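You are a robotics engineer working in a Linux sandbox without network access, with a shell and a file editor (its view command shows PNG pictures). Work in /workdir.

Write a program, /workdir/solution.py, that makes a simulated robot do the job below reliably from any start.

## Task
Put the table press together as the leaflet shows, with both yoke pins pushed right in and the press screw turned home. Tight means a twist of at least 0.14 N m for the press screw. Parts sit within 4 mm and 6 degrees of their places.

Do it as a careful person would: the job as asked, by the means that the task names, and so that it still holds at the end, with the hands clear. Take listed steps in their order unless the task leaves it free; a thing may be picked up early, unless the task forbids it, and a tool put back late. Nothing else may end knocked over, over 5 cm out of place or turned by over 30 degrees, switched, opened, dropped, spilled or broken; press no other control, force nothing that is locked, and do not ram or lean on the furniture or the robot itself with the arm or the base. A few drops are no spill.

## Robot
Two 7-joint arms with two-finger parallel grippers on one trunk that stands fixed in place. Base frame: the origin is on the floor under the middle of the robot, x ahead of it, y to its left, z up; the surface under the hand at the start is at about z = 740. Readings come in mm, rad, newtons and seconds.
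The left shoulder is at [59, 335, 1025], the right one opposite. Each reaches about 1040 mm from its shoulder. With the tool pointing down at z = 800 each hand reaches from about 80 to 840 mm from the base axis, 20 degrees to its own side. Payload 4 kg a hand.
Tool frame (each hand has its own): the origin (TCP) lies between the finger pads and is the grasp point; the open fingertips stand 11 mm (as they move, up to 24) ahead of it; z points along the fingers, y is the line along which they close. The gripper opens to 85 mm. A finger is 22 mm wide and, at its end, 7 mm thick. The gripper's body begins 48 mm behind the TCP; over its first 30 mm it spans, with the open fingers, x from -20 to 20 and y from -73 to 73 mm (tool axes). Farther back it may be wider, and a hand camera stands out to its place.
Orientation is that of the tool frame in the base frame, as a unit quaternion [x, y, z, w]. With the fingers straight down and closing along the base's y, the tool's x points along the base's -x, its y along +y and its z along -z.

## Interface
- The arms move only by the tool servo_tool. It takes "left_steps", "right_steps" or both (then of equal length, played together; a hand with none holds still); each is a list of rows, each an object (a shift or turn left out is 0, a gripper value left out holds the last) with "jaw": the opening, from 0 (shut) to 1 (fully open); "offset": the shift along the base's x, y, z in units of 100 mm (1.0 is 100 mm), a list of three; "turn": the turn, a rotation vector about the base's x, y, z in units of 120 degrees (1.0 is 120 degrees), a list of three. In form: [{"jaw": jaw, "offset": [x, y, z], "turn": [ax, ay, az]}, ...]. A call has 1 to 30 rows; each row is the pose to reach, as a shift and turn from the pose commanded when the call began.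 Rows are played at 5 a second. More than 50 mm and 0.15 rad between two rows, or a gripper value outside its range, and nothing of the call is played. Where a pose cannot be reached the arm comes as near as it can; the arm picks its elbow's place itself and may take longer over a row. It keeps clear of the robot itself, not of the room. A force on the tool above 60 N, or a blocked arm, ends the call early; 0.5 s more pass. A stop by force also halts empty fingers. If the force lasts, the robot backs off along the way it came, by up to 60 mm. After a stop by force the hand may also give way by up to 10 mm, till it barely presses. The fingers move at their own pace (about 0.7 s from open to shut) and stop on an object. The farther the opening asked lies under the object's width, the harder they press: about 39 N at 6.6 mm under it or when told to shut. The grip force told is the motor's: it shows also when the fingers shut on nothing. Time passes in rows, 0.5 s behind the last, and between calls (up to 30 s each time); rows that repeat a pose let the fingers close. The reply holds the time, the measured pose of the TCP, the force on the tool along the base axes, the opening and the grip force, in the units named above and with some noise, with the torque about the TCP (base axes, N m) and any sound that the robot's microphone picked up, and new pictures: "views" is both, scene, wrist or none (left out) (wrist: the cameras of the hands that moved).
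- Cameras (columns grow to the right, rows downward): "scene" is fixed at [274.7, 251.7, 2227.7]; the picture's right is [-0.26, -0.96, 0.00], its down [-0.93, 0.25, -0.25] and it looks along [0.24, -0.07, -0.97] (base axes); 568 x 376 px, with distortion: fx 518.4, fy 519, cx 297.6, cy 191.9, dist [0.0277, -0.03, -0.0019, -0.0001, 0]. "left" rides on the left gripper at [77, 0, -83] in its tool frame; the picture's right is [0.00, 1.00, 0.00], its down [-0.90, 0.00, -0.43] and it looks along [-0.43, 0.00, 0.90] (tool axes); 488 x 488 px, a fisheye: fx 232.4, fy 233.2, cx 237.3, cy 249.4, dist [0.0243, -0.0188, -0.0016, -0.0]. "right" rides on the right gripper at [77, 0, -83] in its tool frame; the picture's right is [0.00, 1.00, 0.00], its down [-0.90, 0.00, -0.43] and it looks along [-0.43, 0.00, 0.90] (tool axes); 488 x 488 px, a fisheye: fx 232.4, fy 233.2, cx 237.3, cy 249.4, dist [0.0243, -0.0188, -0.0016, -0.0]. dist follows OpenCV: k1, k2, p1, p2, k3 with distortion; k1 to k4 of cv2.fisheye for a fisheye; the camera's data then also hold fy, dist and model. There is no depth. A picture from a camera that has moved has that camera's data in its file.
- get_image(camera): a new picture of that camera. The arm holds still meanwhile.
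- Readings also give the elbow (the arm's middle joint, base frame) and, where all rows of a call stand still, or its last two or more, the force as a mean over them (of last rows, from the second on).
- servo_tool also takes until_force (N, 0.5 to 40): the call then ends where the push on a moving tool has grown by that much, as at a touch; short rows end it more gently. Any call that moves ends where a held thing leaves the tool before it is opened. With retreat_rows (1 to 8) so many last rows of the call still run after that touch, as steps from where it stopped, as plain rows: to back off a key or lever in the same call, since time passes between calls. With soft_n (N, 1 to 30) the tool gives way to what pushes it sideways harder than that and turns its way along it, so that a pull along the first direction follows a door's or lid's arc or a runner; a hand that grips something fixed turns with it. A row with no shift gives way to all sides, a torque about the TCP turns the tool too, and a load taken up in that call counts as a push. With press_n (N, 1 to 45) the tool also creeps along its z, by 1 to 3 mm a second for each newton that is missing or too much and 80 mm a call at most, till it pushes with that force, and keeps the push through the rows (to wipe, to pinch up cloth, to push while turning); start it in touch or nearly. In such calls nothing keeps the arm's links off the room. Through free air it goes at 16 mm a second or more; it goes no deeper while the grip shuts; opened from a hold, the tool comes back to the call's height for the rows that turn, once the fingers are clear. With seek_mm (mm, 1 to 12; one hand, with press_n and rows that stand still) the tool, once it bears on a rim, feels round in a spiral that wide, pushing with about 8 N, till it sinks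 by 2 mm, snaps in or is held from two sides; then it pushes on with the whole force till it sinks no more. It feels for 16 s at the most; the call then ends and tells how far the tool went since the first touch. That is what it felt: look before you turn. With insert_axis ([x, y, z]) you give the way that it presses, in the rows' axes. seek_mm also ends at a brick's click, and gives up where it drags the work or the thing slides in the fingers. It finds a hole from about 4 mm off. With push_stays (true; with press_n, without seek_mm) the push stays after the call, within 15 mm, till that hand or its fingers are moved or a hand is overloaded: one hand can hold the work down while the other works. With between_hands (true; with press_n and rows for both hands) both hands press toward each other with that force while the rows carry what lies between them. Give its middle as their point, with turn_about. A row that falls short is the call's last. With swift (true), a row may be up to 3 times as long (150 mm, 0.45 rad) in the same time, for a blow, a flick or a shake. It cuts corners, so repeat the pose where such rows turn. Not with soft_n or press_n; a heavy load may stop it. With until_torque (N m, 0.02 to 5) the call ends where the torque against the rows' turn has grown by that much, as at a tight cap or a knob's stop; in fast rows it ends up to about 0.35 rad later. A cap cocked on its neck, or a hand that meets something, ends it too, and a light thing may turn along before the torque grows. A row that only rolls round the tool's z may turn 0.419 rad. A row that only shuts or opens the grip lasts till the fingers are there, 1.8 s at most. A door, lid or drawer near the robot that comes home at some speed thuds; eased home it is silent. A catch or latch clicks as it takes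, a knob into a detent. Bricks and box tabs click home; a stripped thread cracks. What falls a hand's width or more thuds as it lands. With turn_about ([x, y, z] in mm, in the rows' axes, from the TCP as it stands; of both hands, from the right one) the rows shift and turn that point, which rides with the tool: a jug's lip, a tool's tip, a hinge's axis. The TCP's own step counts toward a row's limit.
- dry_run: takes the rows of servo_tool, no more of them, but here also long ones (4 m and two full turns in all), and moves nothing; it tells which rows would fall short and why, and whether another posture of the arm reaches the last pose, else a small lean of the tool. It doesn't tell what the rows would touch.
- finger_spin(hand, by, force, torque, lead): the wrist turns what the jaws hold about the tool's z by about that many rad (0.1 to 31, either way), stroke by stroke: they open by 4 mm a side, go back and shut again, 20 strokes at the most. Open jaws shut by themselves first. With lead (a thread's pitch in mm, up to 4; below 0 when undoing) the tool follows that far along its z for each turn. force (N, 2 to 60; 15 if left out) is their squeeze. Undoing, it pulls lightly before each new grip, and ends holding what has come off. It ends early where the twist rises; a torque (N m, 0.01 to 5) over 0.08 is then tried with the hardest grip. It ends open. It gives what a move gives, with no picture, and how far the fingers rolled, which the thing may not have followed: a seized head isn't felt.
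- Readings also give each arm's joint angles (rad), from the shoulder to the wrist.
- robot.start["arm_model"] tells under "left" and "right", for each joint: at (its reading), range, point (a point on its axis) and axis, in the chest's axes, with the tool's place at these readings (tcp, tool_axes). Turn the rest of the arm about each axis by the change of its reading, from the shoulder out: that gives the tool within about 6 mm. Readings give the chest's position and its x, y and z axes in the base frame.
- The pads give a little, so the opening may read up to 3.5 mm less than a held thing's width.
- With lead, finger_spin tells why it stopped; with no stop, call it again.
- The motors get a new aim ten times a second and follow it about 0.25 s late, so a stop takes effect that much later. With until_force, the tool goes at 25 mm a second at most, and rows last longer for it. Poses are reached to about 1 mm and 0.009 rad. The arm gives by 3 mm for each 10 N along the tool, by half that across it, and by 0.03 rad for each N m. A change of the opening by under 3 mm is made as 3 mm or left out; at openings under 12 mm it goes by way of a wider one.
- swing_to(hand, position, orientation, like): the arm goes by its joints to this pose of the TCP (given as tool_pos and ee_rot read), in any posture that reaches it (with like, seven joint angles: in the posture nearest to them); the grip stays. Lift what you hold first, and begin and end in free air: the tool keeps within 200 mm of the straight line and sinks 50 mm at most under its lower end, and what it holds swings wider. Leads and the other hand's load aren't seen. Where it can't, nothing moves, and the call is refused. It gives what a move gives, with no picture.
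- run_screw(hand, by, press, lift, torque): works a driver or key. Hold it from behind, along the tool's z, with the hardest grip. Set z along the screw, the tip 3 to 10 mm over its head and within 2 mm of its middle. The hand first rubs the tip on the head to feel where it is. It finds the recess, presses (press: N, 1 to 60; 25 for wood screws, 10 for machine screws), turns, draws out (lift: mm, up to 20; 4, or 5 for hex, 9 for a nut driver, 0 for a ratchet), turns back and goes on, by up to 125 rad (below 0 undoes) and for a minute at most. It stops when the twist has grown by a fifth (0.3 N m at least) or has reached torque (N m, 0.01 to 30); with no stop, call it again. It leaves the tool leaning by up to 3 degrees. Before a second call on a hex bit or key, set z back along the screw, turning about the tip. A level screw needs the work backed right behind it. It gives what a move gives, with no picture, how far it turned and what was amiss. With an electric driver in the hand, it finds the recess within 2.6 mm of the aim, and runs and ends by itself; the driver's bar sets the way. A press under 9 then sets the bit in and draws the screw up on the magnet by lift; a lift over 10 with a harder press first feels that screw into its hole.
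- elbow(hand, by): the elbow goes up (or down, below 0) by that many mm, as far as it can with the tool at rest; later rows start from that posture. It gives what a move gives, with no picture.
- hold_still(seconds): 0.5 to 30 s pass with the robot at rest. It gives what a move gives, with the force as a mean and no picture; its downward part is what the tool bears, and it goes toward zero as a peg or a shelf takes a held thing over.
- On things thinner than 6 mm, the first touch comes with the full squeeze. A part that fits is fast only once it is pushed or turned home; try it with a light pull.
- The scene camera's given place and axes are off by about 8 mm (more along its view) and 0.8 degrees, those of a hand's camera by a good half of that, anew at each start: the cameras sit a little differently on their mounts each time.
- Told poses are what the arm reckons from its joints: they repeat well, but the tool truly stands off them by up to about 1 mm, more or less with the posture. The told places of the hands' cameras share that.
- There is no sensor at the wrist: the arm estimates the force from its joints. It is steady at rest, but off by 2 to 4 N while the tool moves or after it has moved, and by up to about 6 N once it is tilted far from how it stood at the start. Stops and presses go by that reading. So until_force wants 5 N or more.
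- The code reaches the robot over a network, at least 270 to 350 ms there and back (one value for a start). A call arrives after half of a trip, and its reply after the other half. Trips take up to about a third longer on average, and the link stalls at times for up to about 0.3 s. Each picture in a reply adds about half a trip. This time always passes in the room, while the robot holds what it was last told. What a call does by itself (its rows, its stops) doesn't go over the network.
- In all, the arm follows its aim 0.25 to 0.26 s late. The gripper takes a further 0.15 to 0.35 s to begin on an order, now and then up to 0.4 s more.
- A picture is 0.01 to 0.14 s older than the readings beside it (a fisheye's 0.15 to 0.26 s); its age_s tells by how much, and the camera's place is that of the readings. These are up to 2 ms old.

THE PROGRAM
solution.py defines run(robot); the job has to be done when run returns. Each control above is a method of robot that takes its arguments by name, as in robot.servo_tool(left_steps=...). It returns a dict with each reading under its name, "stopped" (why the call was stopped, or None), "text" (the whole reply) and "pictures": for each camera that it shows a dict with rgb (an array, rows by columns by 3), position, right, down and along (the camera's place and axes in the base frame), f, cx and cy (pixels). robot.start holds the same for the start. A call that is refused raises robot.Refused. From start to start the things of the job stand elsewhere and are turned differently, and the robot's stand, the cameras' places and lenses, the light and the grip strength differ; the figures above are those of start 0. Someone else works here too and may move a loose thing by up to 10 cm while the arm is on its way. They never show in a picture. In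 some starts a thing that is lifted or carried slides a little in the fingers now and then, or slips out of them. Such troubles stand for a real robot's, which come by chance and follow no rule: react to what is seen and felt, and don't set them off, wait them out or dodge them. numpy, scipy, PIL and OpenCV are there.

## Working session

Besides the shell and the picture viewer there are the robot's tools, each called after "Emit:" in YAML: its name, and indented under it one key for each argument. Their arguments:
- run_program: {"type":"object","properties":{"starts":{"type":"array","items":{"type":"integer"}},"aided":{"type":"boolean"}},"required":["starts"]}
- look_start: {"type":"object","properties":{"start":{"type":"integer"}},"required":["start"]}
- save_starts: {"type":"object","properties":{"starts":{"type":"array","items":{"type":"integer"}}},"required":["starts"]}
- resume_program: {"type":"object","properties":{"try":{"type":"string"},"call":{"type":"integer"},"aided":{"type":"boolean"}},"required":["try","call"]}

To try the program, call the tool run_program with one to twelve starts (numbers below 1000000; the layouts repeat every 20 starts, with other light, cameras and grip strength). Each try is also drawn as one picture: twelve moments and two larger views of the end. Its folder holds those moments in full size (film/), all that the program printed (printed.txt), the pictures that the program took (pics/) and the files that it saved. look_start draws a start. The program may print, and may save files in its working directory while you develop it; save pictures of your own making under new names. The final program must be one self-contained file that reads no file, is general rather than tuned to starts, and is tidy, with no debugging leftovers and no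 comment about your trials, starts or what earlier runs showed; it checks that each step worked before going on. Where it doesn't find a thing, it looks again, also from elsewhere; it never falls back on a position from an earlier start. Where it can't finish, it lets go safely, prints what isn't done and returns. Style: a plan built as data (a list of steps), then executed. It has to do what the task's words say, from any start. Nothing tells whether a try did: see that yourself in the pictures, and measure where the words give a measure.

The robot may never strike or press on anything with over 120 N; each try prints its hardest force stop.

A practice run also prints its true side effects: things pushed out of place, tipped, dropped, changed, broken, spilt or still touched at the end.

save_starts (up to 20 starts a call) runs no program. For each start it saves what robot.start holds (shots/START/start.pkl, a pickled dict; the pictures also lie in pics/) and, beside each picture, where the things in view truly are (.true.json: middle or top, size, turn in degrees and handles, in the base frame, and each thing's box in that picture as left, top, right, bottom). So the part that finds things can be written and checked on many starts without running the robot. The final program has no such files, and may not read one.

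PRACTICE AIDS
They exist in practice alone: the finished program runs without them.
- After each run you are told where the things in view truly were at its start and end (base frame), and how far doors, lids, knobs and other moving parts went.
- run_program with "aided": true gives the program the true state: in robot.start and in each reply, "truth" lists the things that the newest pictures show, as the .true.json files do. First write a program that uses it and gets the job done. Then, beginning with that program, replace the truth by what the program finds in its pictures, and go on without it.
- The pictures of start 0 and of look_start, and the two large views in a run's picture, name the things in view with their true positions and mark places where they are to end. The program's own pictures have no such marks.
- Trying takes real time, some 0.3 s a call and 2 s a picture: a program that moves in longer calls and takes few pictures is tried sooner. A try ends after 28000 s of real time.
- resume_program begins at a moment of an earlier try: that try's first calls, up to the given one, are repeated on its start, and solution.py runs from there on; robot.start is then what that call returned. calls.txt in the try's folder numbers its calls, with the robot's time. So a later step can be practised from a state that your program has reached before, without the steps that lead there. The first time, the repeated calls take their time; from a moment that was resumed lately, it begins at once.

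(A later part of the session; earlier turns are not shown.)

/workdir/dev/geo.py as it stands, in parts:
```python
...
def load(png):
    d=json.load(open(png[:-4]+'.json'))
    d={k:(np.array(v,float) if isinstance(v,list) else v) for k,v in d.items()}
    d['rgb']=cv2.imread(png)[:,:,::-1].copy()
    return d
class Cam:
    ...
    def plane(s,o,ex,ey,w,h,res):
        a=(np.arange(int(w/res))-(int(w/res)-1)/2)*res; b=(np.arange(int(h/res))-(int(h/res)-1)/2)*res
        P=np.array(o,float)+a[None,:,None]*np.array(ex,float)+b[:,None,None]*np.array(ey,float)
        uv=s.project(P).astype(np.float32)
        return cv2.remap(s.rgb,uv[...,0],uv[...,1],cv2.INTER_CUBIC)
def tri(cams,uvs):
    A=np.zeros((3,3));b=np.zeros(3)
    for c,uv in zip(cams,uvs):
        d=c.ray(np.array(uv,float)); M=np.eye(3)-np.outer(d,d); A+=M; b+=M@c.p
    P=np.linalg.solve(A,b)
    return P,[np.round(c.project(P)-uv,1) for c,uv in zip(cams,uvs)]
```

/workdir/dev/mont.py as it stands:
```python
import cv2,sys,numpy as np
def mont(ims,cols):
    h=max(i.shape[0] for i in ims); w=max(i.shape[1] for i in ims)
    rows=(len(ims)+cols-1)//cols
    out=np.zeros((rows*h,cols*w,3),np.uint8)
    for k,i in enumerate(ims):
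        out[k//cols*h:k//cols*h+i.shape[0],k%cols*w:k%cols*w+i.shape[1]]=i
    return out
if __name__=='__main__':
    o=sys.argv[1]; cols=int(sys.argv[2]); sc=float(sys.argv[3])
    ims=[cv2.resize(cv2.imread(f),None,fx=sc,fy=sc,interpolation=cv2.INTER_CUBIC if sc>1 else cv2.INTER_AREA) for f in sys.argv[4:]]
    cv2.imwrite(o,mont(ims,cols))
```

View /workdir/v/a.png

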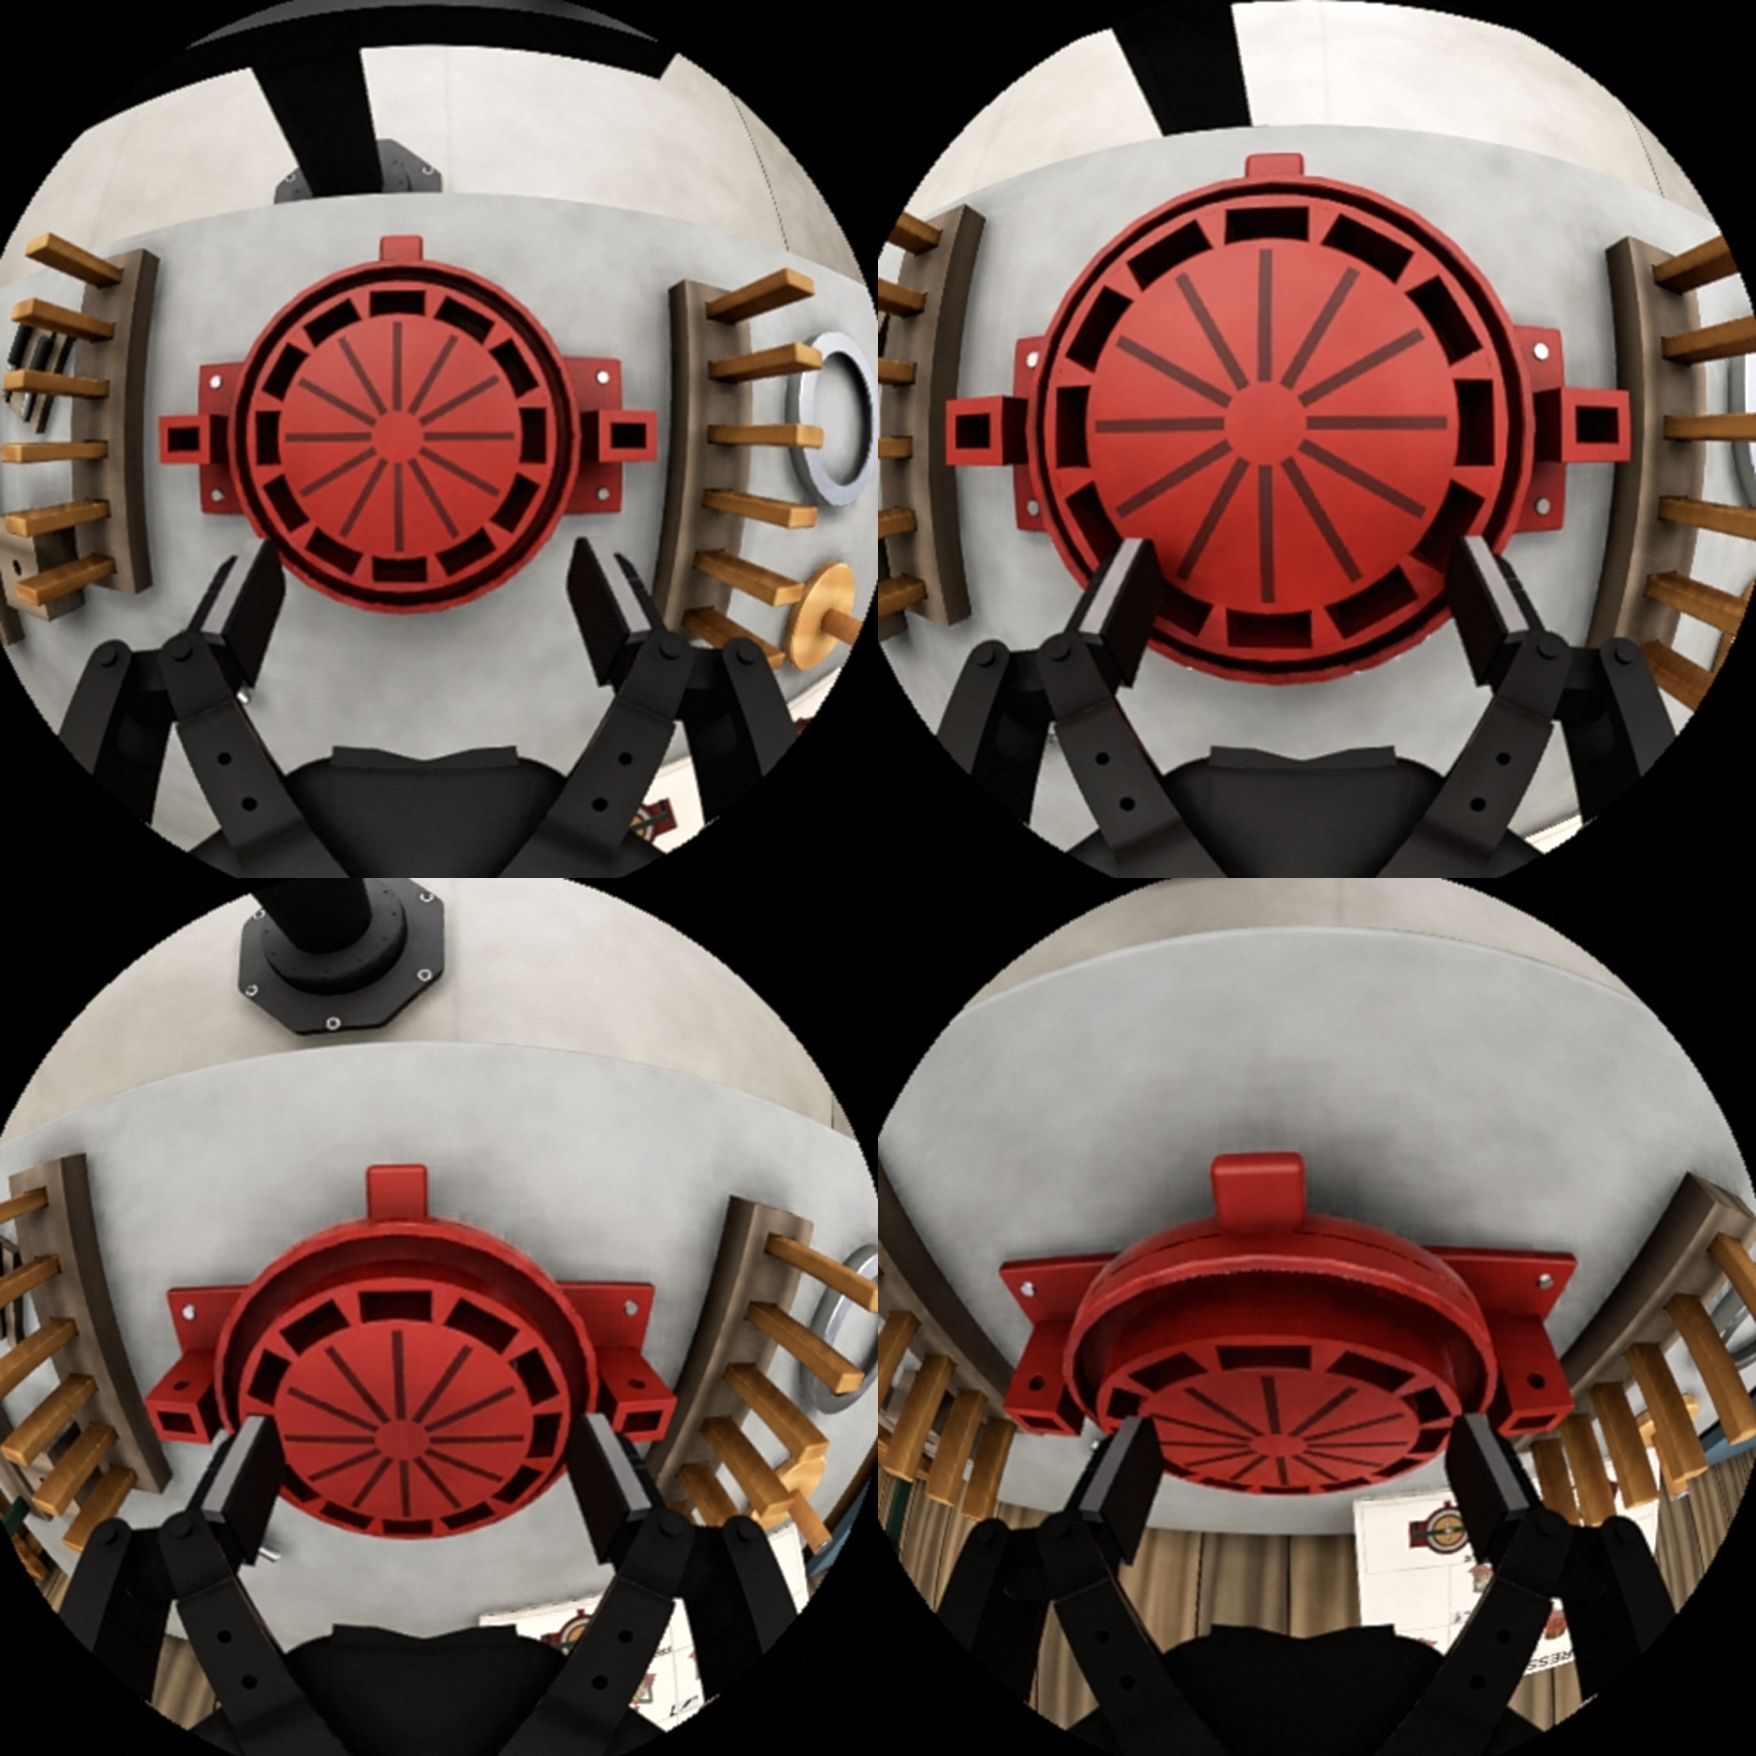

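View /workdir/v/b.png

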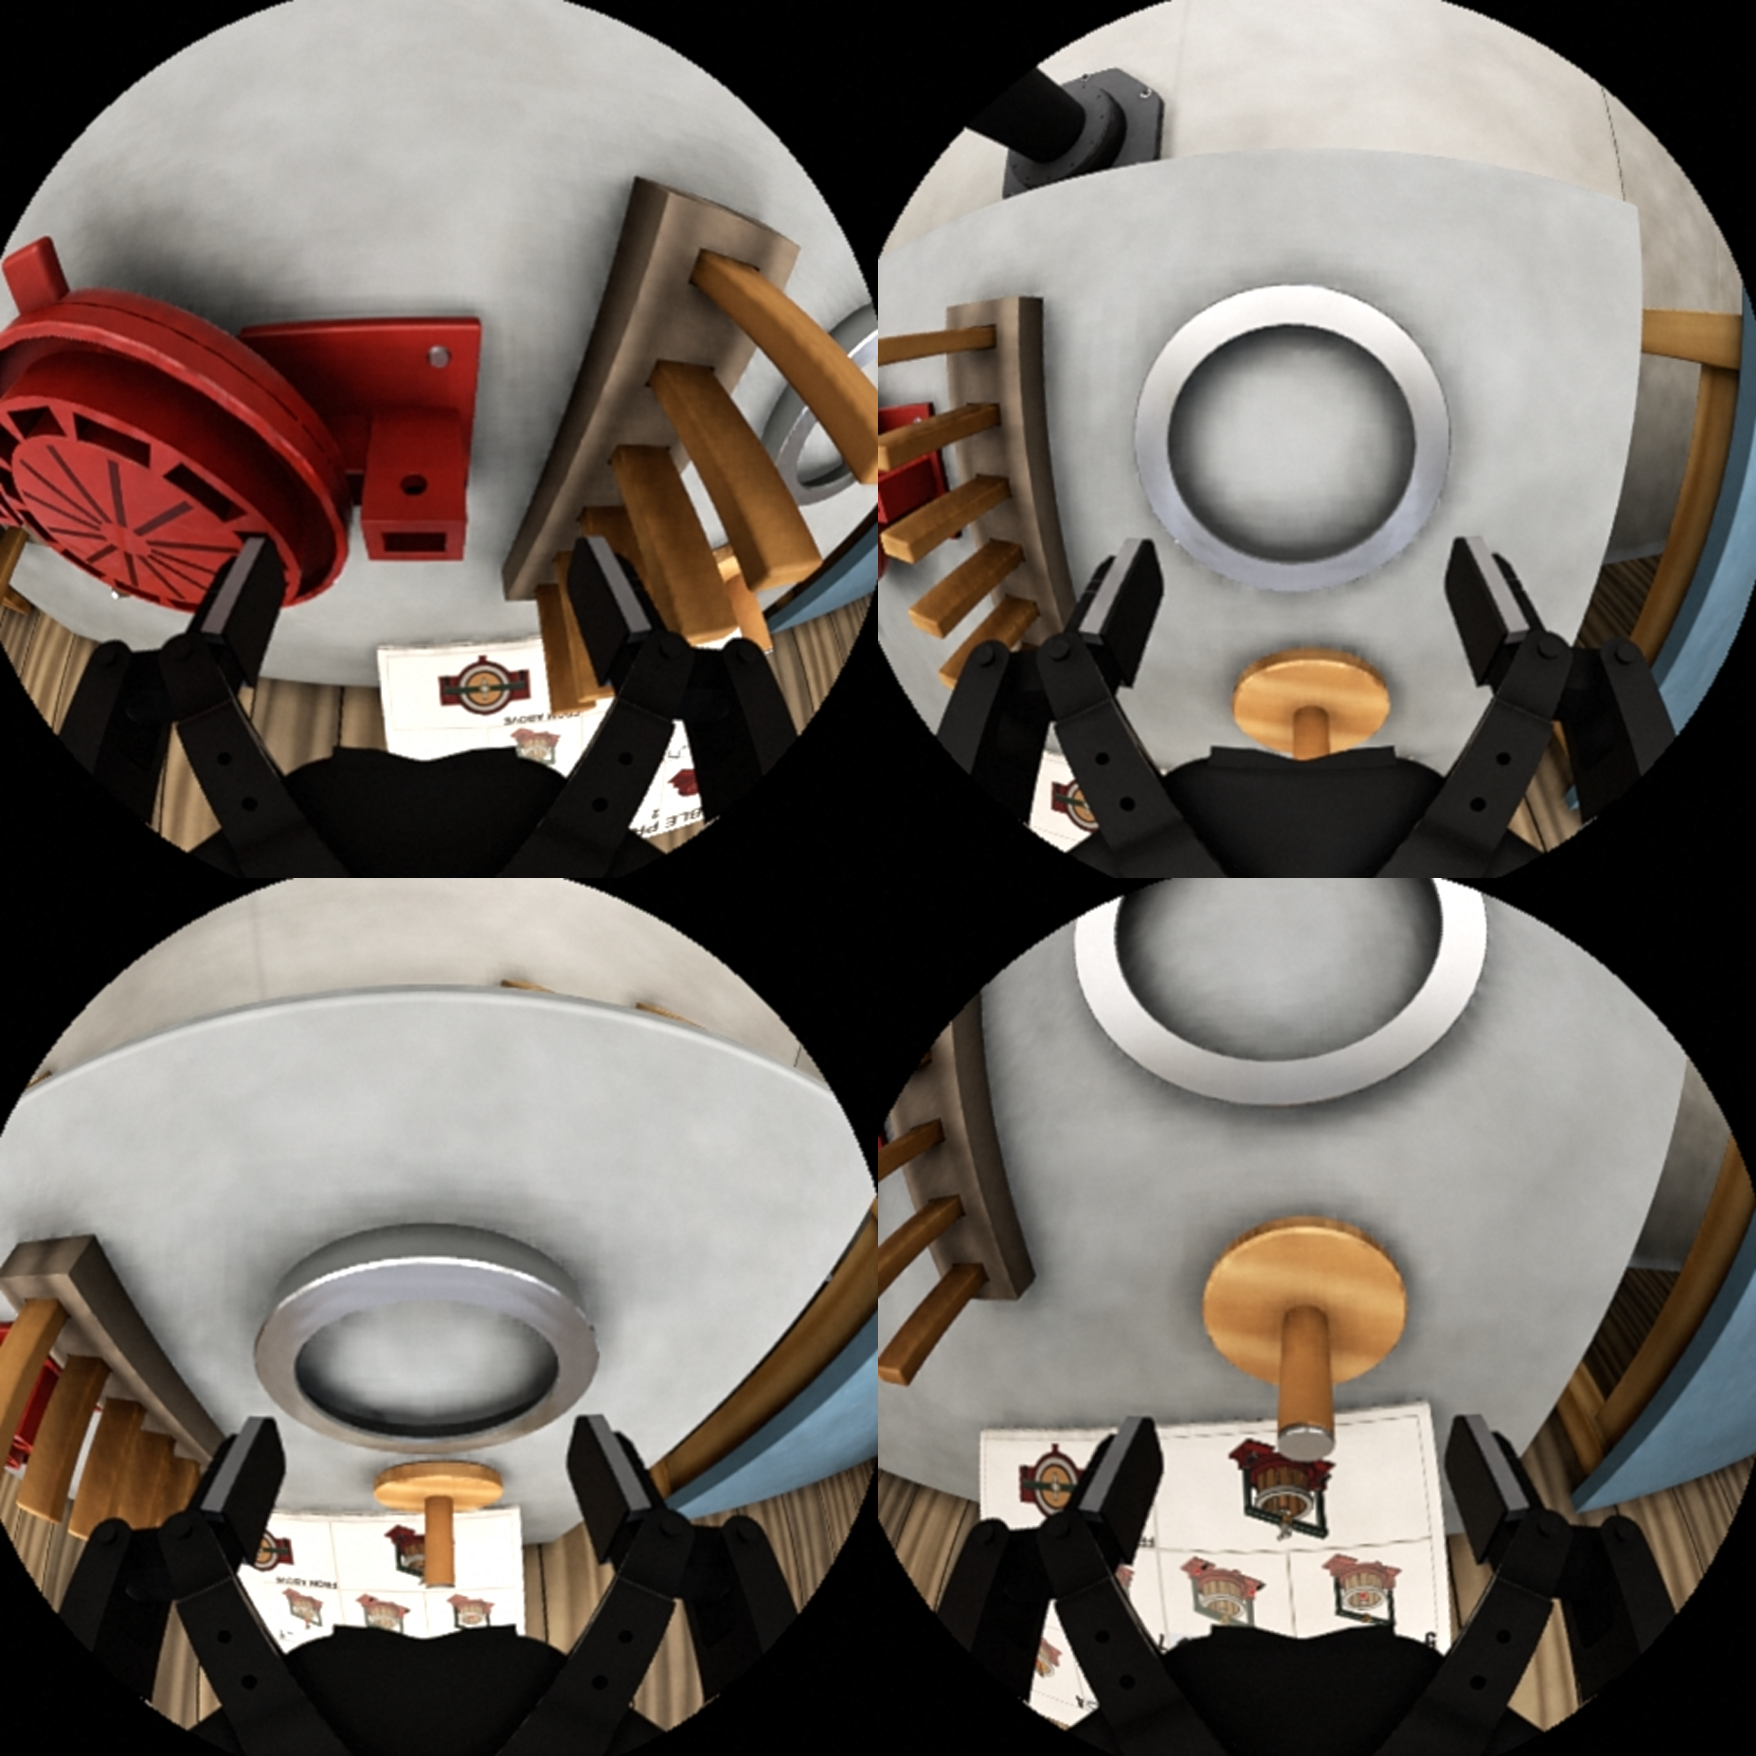

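```bash
cd /workdir; F=($(ls runs/003_start7/pics/*_right.png)); python3 dev/mont.py v/a.png 3 1.25 ${F[@]:1:9}; python3 - <<'E'
import cv2
a=cv2.imread('runs/003_start7/pics/026_left.png')[::-1,::-1]
b=cv2.imread('runs/003_start7/pics/028_left.png')[::-1,::-1]
import numpy as np
cv2.imwrite('v/b.png',cv2.resize(a[60:340,40:450],None,fx=4,fy=4,interpolation=cv2.INTER_CUBIC))
E
```

```text
(no output)
```

View /workdir/v/a.png

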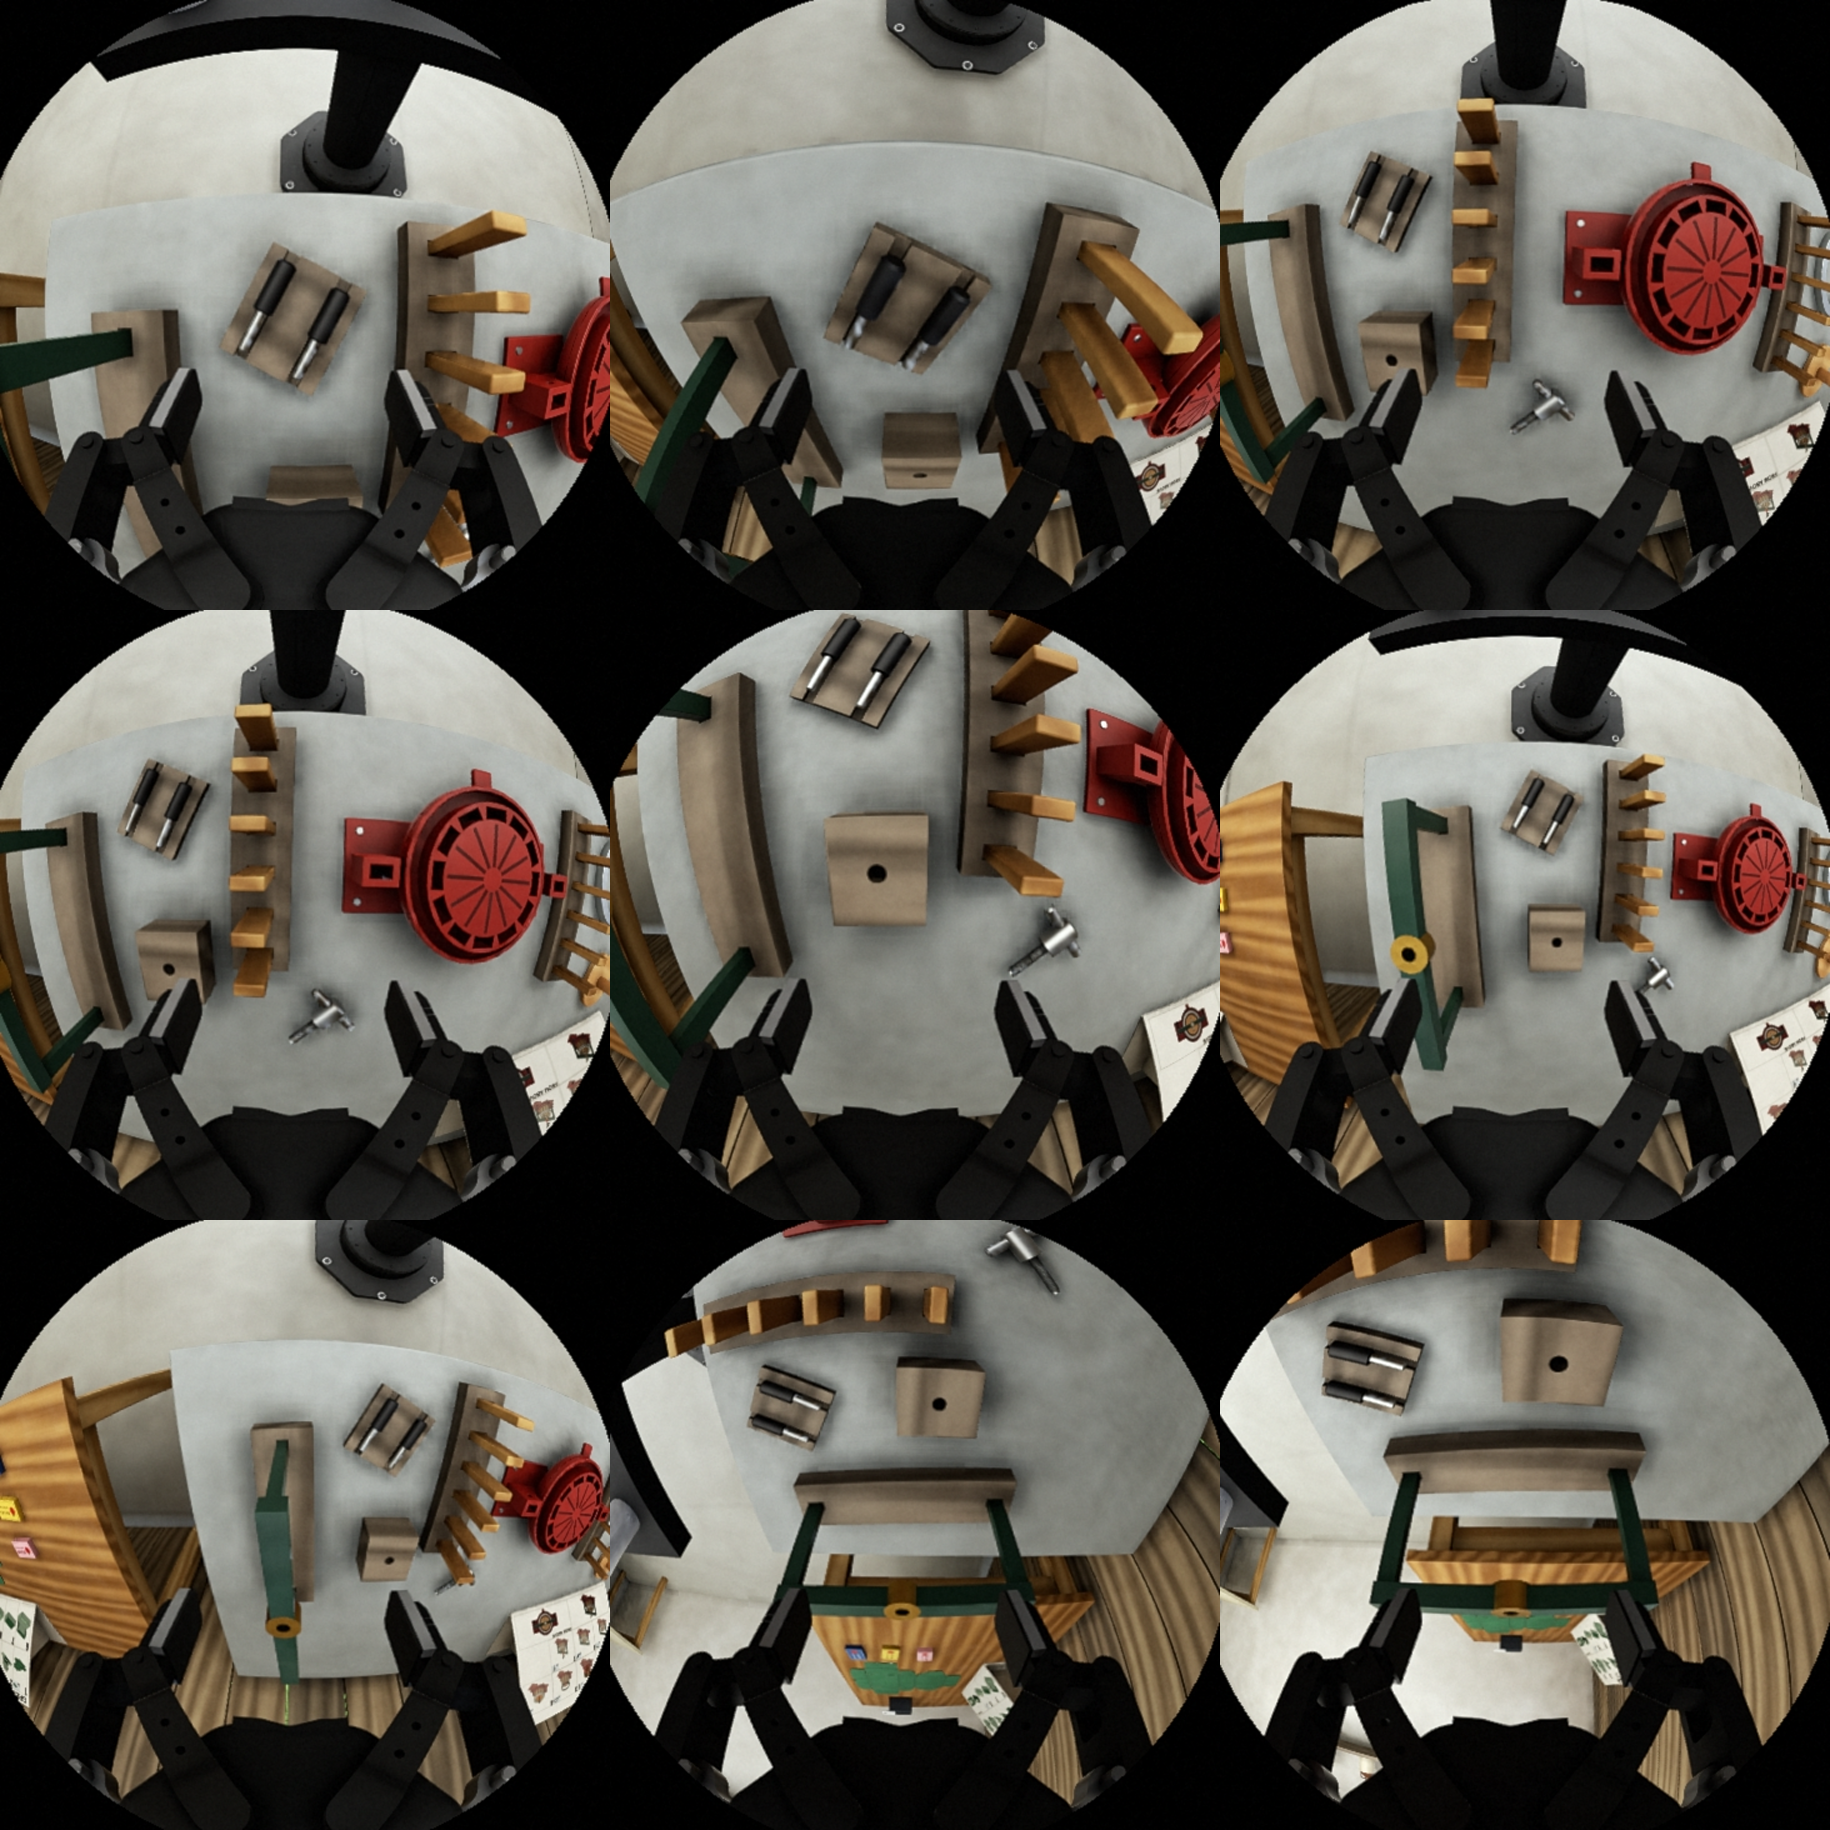

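View /workdir/v/b.png

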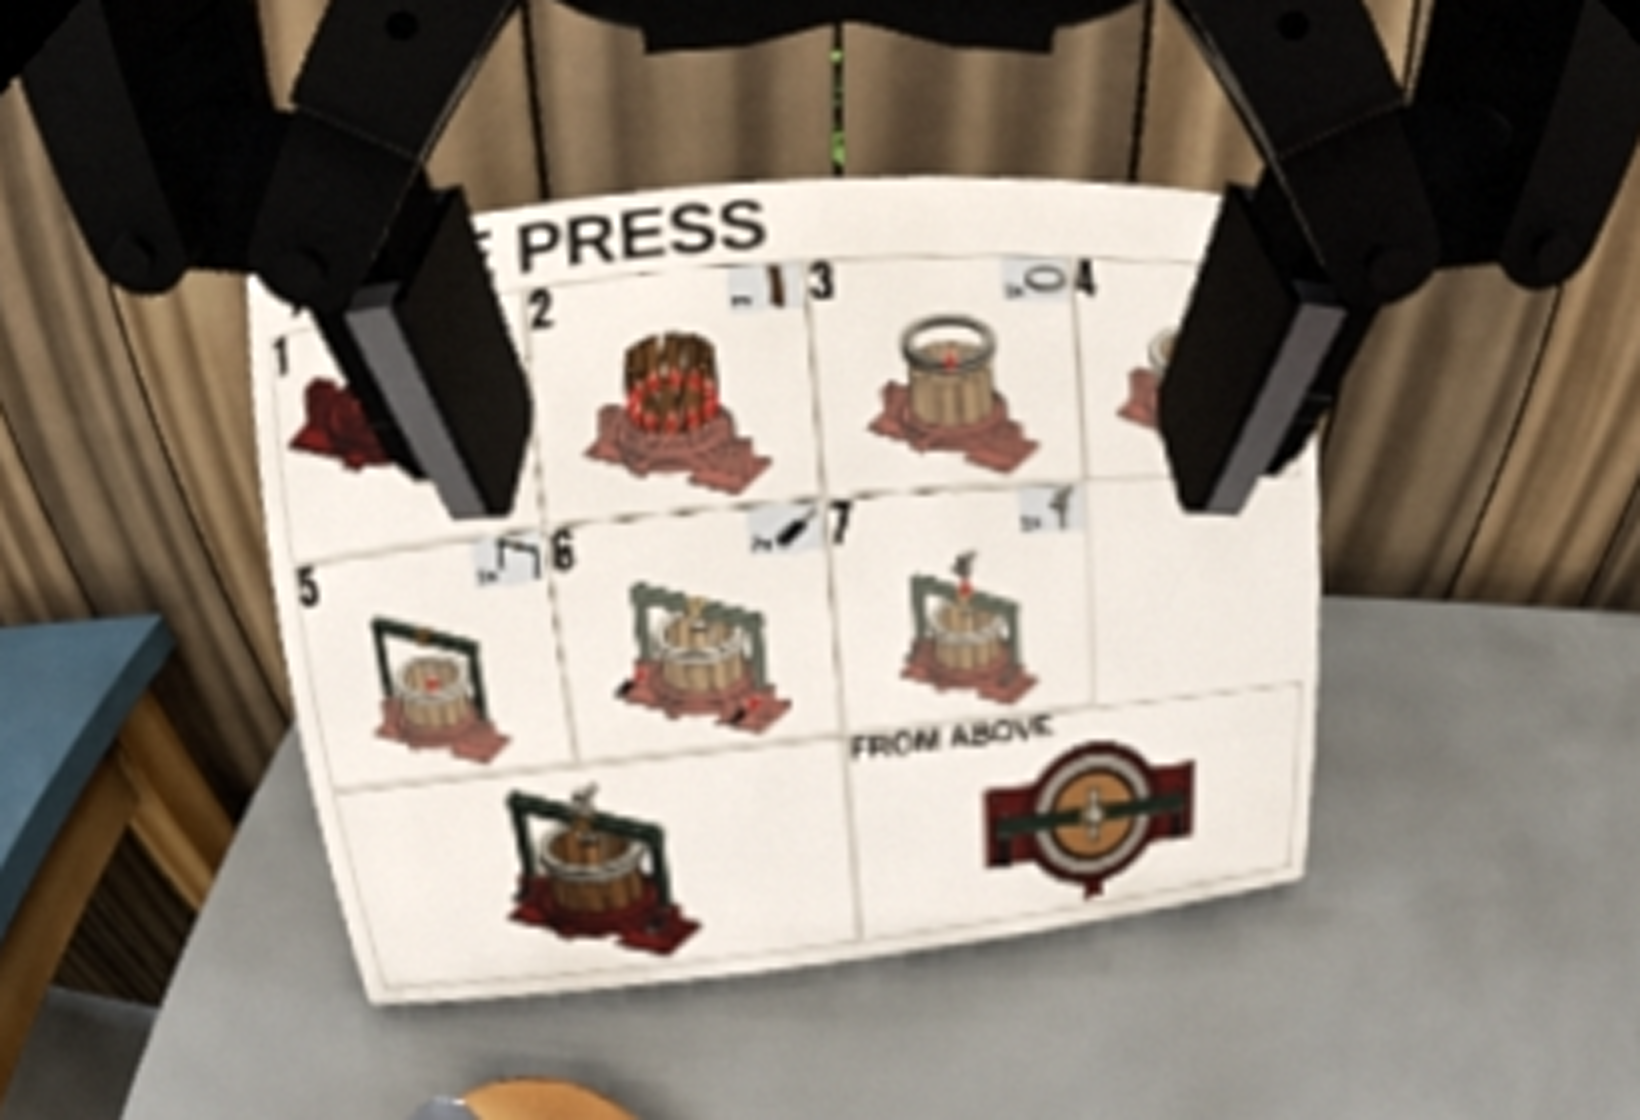

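```bash
cd /workdir; cat >> dev/geo.py <<'E'
def grid(im,w,h,res,step=10,o=(0,0),lab=20):
    im=im.copy(); H,W=im.shape[:2]; ov=im.copy()
    for a in np.arange(np.ceil((o[0]-w/2)/step)*step,o[0]+w/2,step):
        x=int(round((a-o[0])/res+(W-1)/2)); cv2.line(ov,(x,0),(x,H),(0,255,255),1)
        if abs(a)%lab<1e-6: cv2.putText(im,'%d'%a,(x+2,12),0,.42,(0,255,0),1); cv2.putText(ov,'%d'%a,(x+2,12),0,.42,(0,255,0),1)
    for a in np.arange(np.ceil((o[1]-h/2)/step)*step,o[1]+h/2,step):
        y=int(round((a-o[1])/res+(H-1)/2)); cv2.line(ov,(0,y),(W,y),(0,255,255),1)
        if abs(a)%lab<1e-6: cv2.putText(im,'%d'%a,(2,y-2),0,.42,(0,255,0),1); cv2.putText(ov,'%d'%a,(2,y-2),0,.42,(0,255,0),1)
    return cv2.addWeighted(im,.72,ov,.28,0)
def save(f,im): cv2.imwrite(f,np.ascontiguousarray(im[:,:,::-1]))
def gam(im,g=.7): return (255*(im/255.)**g).astype(np.uint8)
E
python3 - <<'E'
import sys; sys.path.insert(0,'dev')
from geo import *
C={n:Cam(load(f'runs/003_start7/pics/{n:03d}_left.png')) for n in (2,4,7,10,12,16,18,21)}
def P(x,y): return np.array([(x%878+.5)/1.8-.5,(y%878+.5)/1.8-.5])
def t(name,**k):
    p,r=tri([C[int(a[1:])] for a in k],[P(*v) for v in k.values()]); print(name,p.round(1),r)
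t('centre',i2=(398,436),i4=(1266,424),i7=(402,1440),i10=(1278,1444))
t('sock+y',i2=(628,435),i4=(1598,425),i7=(642,1418),i12=(414,542))
t('sock-y',i2=(184,438),i4=(977,430),i7=(178,1420))
t('hole+y',i7=(634,1380),i10=(1536,1380),i12=(413,485))
t('hole-y',i7=(181,1384),i10=(1036,1382))
t('bolt',i2=(602,377),i4=(1541,351),i7=(631,1307),i10=(1545,1280),i12=(438,356))
t('slot',i2=(398,302),i4=(1267,222),i7=(396,1303),i10=(1266,1356))
t('spout',i2=(401,237),i4=(1275,155),i7=(397,1167),i10=(1258,1157))
E
```

```text
centre [593.2 169.4 808.1] [array([0. , 0.6]), array([-0.1, -1.3]), array([-0.2,  0.4]), array([ 0.3, -0.3])]
sock+y [591.4 285.7 803.5] [array([ 0.2, -0.1]), array([-0.7, -1.8]), array([-0.5,  2.3]), array([ 1.1, -1.7])]
sock-y [593.4  52.5 801. ] [array([0.6, 0.5]), array([-0.8, -0.4]), array([-0.1, -0.2])]
hole+y [576.1 284.3 790.6] [array([1.1, 1.1]), array([-0.5,  0.4]), array([-0.9, -2.3])]
hole-y [577.7  53.9 791. ] [array([-0.6, -0.2]), array([0.7, 0.1])]
bolt [553.5 294.7 750.1] [array([ 0.1, -0.1]), array([-0.9, -0.8]), array([-0.3,  0.5]), array([-0.4,  1. ]), array([ 2. , -0.7])]
slot [528.5 169.  808.6] [array([ 0.1, -0.1]), array([ 0.6, -0.5]), array([-0.3,  1.1]), array([-0.5, -1.1])]
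spout [480.1 168.5 783.4] [array([0.5, 0. ]), array([0.3, 0.3]), array([-0.6, -0.9]), array([-0.7,  1.1])]
```

```bash
cd /workdir; python3 - <<'E'
import sys; sys.path.insert(0,'dev')
from geo import *
C={n:Cam(load(f'runs/003_start7/pics/{n:03d}_left.png')) for n in (2,4,7,10,12,16,18,21)}
im=C[4].plane([593,169.4,808],[0,1,0],[1,0,0],290,200,.17)
save('v/a.png',grid(gam(im),290,200,.17,lab=10))
a=C[12].plane([577,285,785],[0,1,0],[0,0,-1],90,90,.12)
b=C[10].plane([577,285,785],[0,1,0],[0,0,-1],90,90,.12)
save('v/b.png',np.hstack([grid(gam(x,.6),90,90,.12,o=(285,-785),lab=10) for x in (a,b)]))
E
```

```text
(no output)
```

View /workdir/v/a.png

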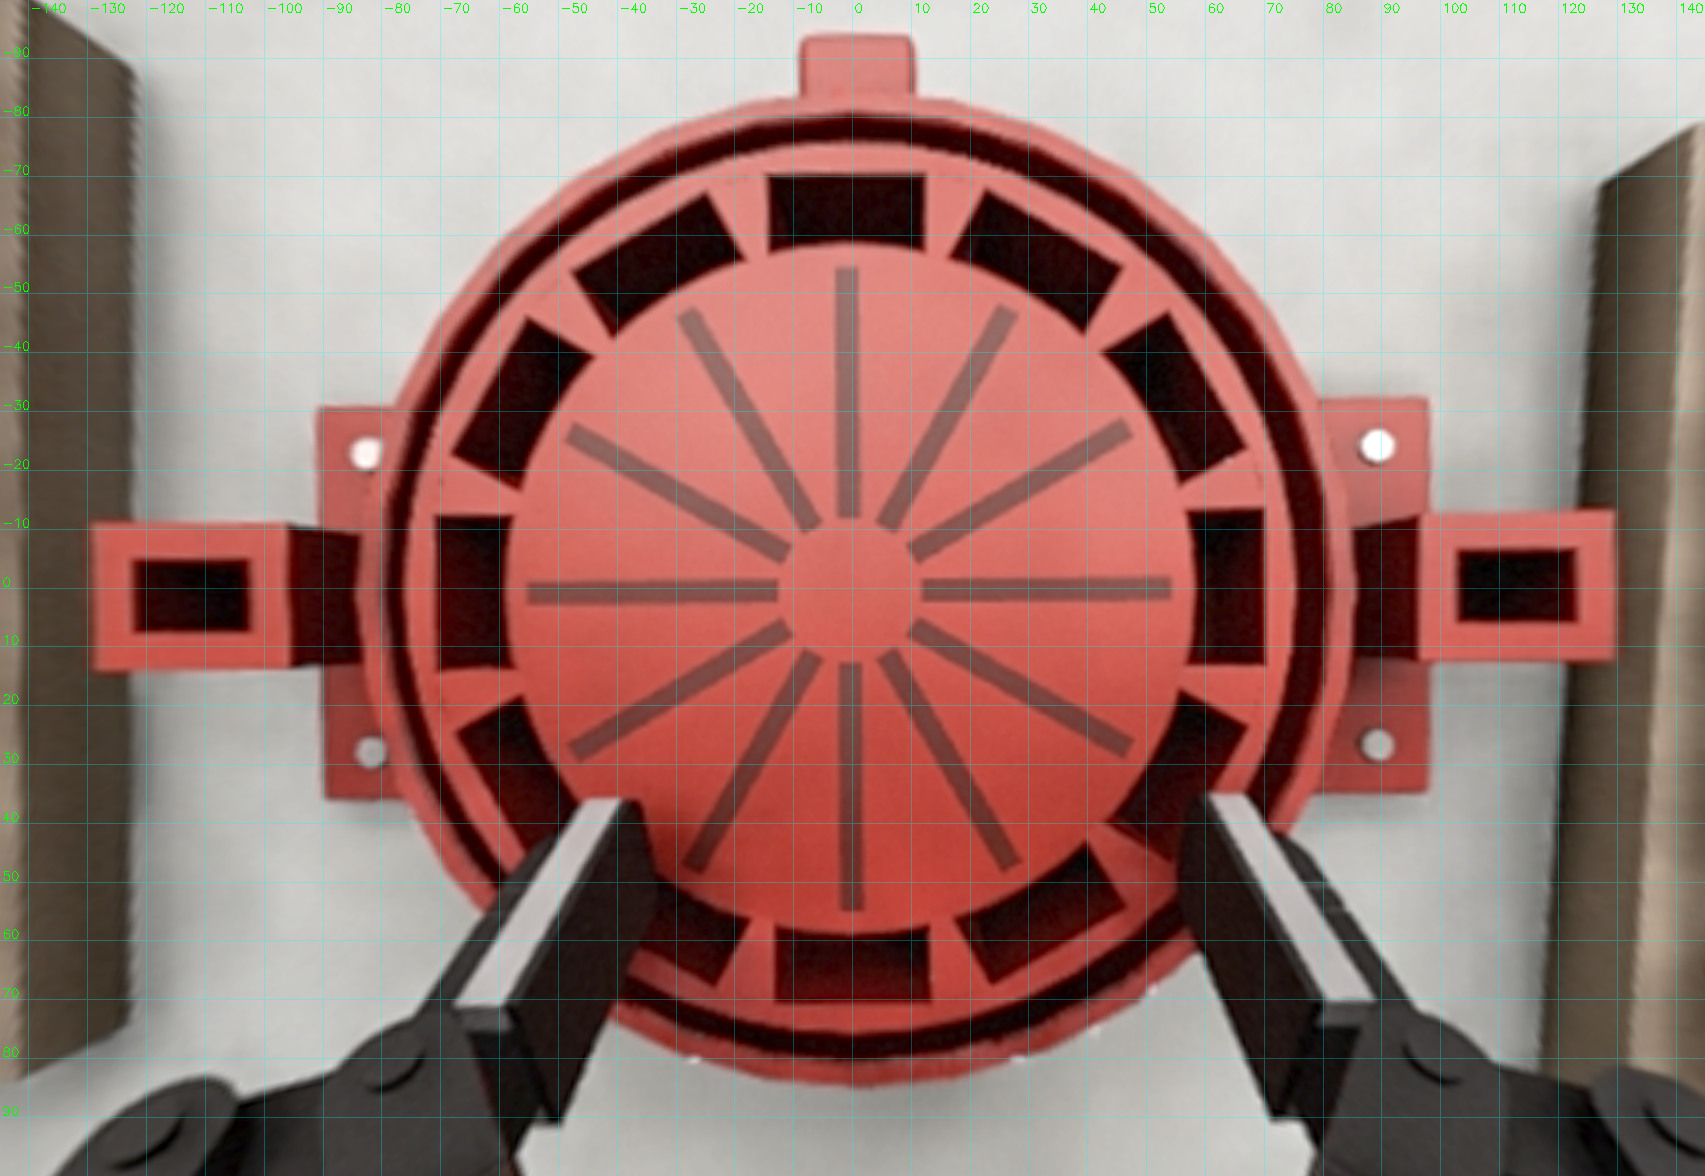

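View /workdir/v/b.png

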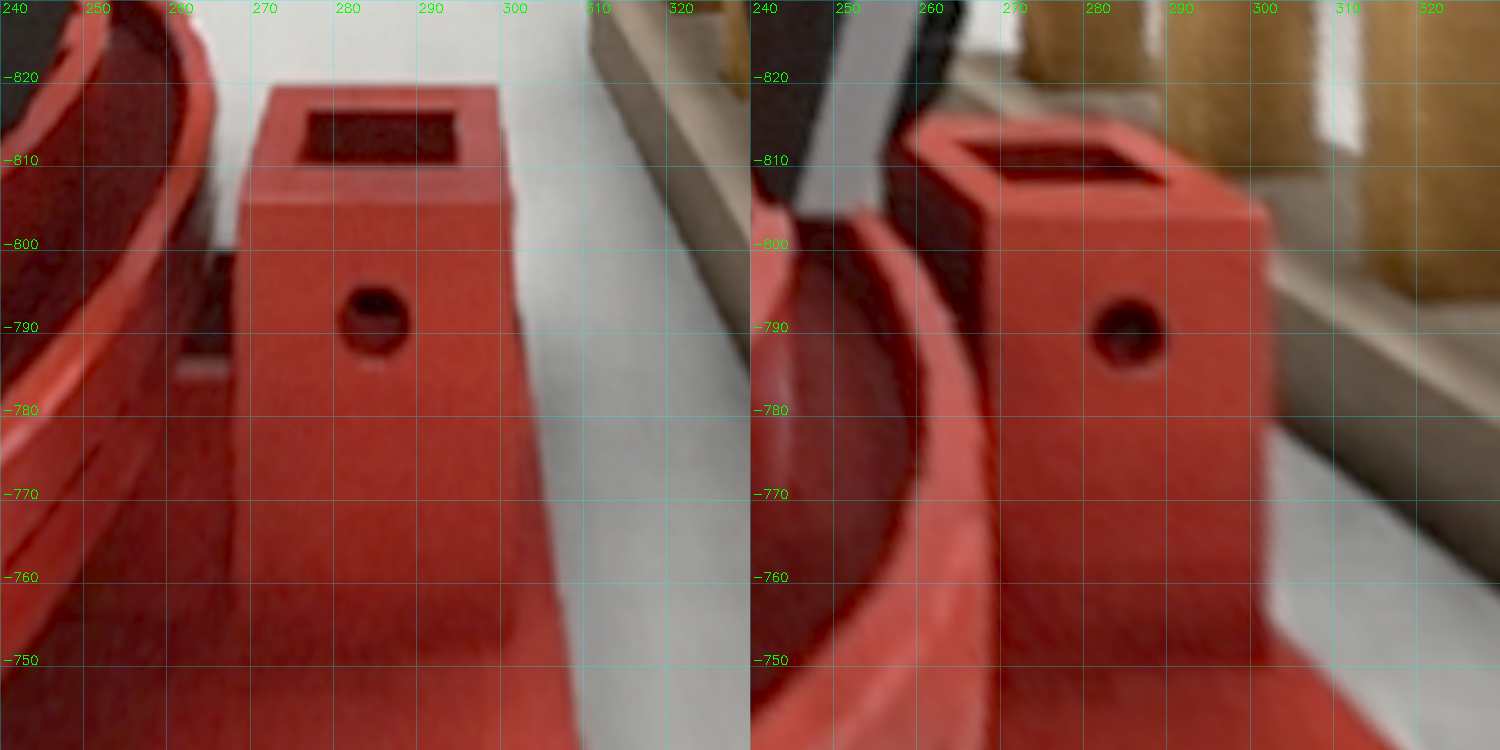

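```bash
cd /workdir; python3 - <<'E'
import sys; sys.path.insert(0,'dev')
from geo import *
import pickle
# base, yoke nut from the scene pictures, roughly
for s in range(20):
    S=pickle.load(open(f'shots/{s}/start.pkl','rb'))
    out=[]
    for c in ('scene','left','right'):
        C=Cam(S['pictures'][c])
        im=C.plane([550,100,800],[1,0,0],[0,1,0],700,700,2.).astype(float)
        m=((im[...,0]>2.3*im[...,1])&(im[...,0]>50)).astype(np.float32)
        k=np.zeros((91,91),np.float32); cv2.circle(k,(45,45),42,1,-1)
        r=cv2.filter2D(m,-1,k/k.sum()); y,x=np.unravel_index(r.argmax(),r.shape)
        out.append((round(float(r.max()),2),550+(x-174.5)*2,100+(y-174.5)*2))
    print(s,max(out),S['left_tool_pos'],S['right_tool_pos'],S['left_joint angles'][6],S['right_joint angles'][6],S['chest position'],S['pictures']['left']['rgb'].shape,S['pictures']['left']['f'],S['pictures']['right']['f'],S['pictures']['right']['model'])
E
```

```text
0 (0.86, np.float64(575.0), np.float64(129.0)) [492.0, 230.9, 1046.6] [422.8, -181.7, 1087.6] 2.683 2.505 [0.1, -0.0, 1024.8] (488, 488, 3) 232.4 232.4 fisheye
1 (0.73, np.float64(491.0), np.float64(177.0)) [409.3, 210.2, 1139.9] [433.0, -154.2, 1116.5] 2.73 2.559 [0.1, 0.1, 1025.0] (488, 488, 3) 232.4 232.4 fisheye
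2 (0.92, np.float64(433.0), np.float64(57.0)) [497.8, 218.1, 1053.9] [397.1, -232.1, 1147.7] 2.475 2.477 [0.1, -0.0, 1024.8] (488, 488, 3) 232.4 232.4 fisheye
3 (0.86, np.float64(575.0), np.float64(157.0)) [381.8, 256.4, 1118.9] [454.6, -70.8, 1072.0] 2.902 2.459 [0.0, 0.1, 1024.7] (488, 488, 3) 232.4 232.4 fisheye
4 (0.88, np.float64(491.0), np.float64(219.0)) [493.8, 386.1, 1042.5] [453.0, -76.9, 1082.5] -2.875 2.477 [-0.0, 0.0, 1024.8] (488, 488, 3) 232.4 232.4 fisheye
5 (0.82, np.float64(483.0), np.float64(71.0)) [445.9, 112.6, 1088.9] [412.3, -203.5, 1103.9] 2.503 2.429 [0.1, 0.1, 1024.7] (488, 488, 3) 232.4 232.4 fisheye
6 (0.91, np.float64(477.0), np.float64(205.0)) [455.6, 424.2, 1104.3] [453.5, -73.2, 1060.7] -2.798 2.436 [-0.1, -0.1, 1024.7] (488, 488, 3) 232.4 232.4 fisheye
7 (0.91, np.float64(579.0), np.float64(177.0)) [475.6, 262.7, 1078.4] [508.0, -192.1, 1043.4] 2.875 2.56 [0.0, 0.0, 1024.8] (488, 488, 3) 232.4 232.4 fisheye
8 (0.53, np.float64(509.0), np.float64(-55.0)) [433.1, 154.0, 1117.4] [466.7, -278.4, 1064.3] 2.606 2.456 [-0.0, -0.1, 1024.9] (488, 488, 3) 232.4 232.4 fisheye
9 (0.91, np.float64(435.0), np.float64(73.0)) [361.9, 102.0, 1141.8] [433.5, -153.1, 1108.8] 2.477 2.55 [0.1, 0.1, 1025.0] (488, 488, 3) 232.4 232.4 fisheye
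10 (0.84, np.float64(429.0), np.float64(103.0)) [404.7, 217.7, 1137.6] [361.0, -105.4, 1145.8] 2.796 2.503 [0.0, 0.1, 1024.8] (488, 488, 3) 232.4 232.4 fisheye
11 (0.94, np.float64(483.0), np.float64(169.0)) [398.9, 229.0, 1108.9] [443.3, -122.6, 1109.4] 2.33 2.496 [0.1, -0.1, 1024.8] (488, 488, 3) 232.4 232.4 fisheye
12 (0.92, np.float64(577.0), np.float64(71.0)) [492.1, 230.2, 1042.0] [425.8, -174.2, 1075.8] 2.683 2.482 [-0.1, 0.0, 1024.9] (488, 488, 3) 232.4 232.4 fisheye
13 (0.76, np.float64(385.0), np.float64(163.0)) [455.4, 296.7, 1075.2] [455.0, -68.4, 1051.6] 2.309 2.457 [-0.1, -0.1, 1024.8] (488, 488, 3) 232.4 232.4 fisheye
14 (0.88, np.float64(579.0), np.float64(45.0)) [418.9, 639.7, 1038.3] [405.9, -216.7, 1127.2] -2.3 2.41 [-0.1, 0.1, 1024.9] (488, 488, 3) 232.4 232.4 fisheye
15 (0.81, np.float64(541.0), np.float64(133.0)) [412.4, 203.8, 1077.8] [441.6, -127.2, 1104.5] 2.66 2.499 [-0.0, 0.0, 1024.9] (488, 488, 3) 232.4 232.4 fisheye
16 (0.91, np.float64(479.0), np.float64(115.0)) [462.0, 285.6, 1087.9] [502.2, -206.2, 1044.4] 2.939 2.485 [0.0, -0.1, 1024.8] (488, 488, 3) 232.4 232.4 fisheye
17 (0.89, np.float64(443.0), np.float64(79.0)) [433.1, 153.9, 1113.1] [410.1, -207.9, 1095.2] 2.482 2.506 [0.0, 0.0, 1024.8] (488, 488, 3) 232.4 232.4 fisheye
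18 (0.83, np.float64(439.0), np.float64(129.0)) [417.2, 193.8, 1145.7] [425.9, -172.7, 1058.5] 2.632 2.477 [0.1, -0.0, 1024.7] (488, 488, 3) 232.4 232.4 fisheye
19 (0.87, np.float64(485.0), np.float64(157.0)) [445.8, 311.1, 1085.7] [444.2, -118.2, 1117.3] 2.389 2.484 [-0.1, 0.1, 1024.9] (488, 488, 3) 232.4 232.4 fisheye
```

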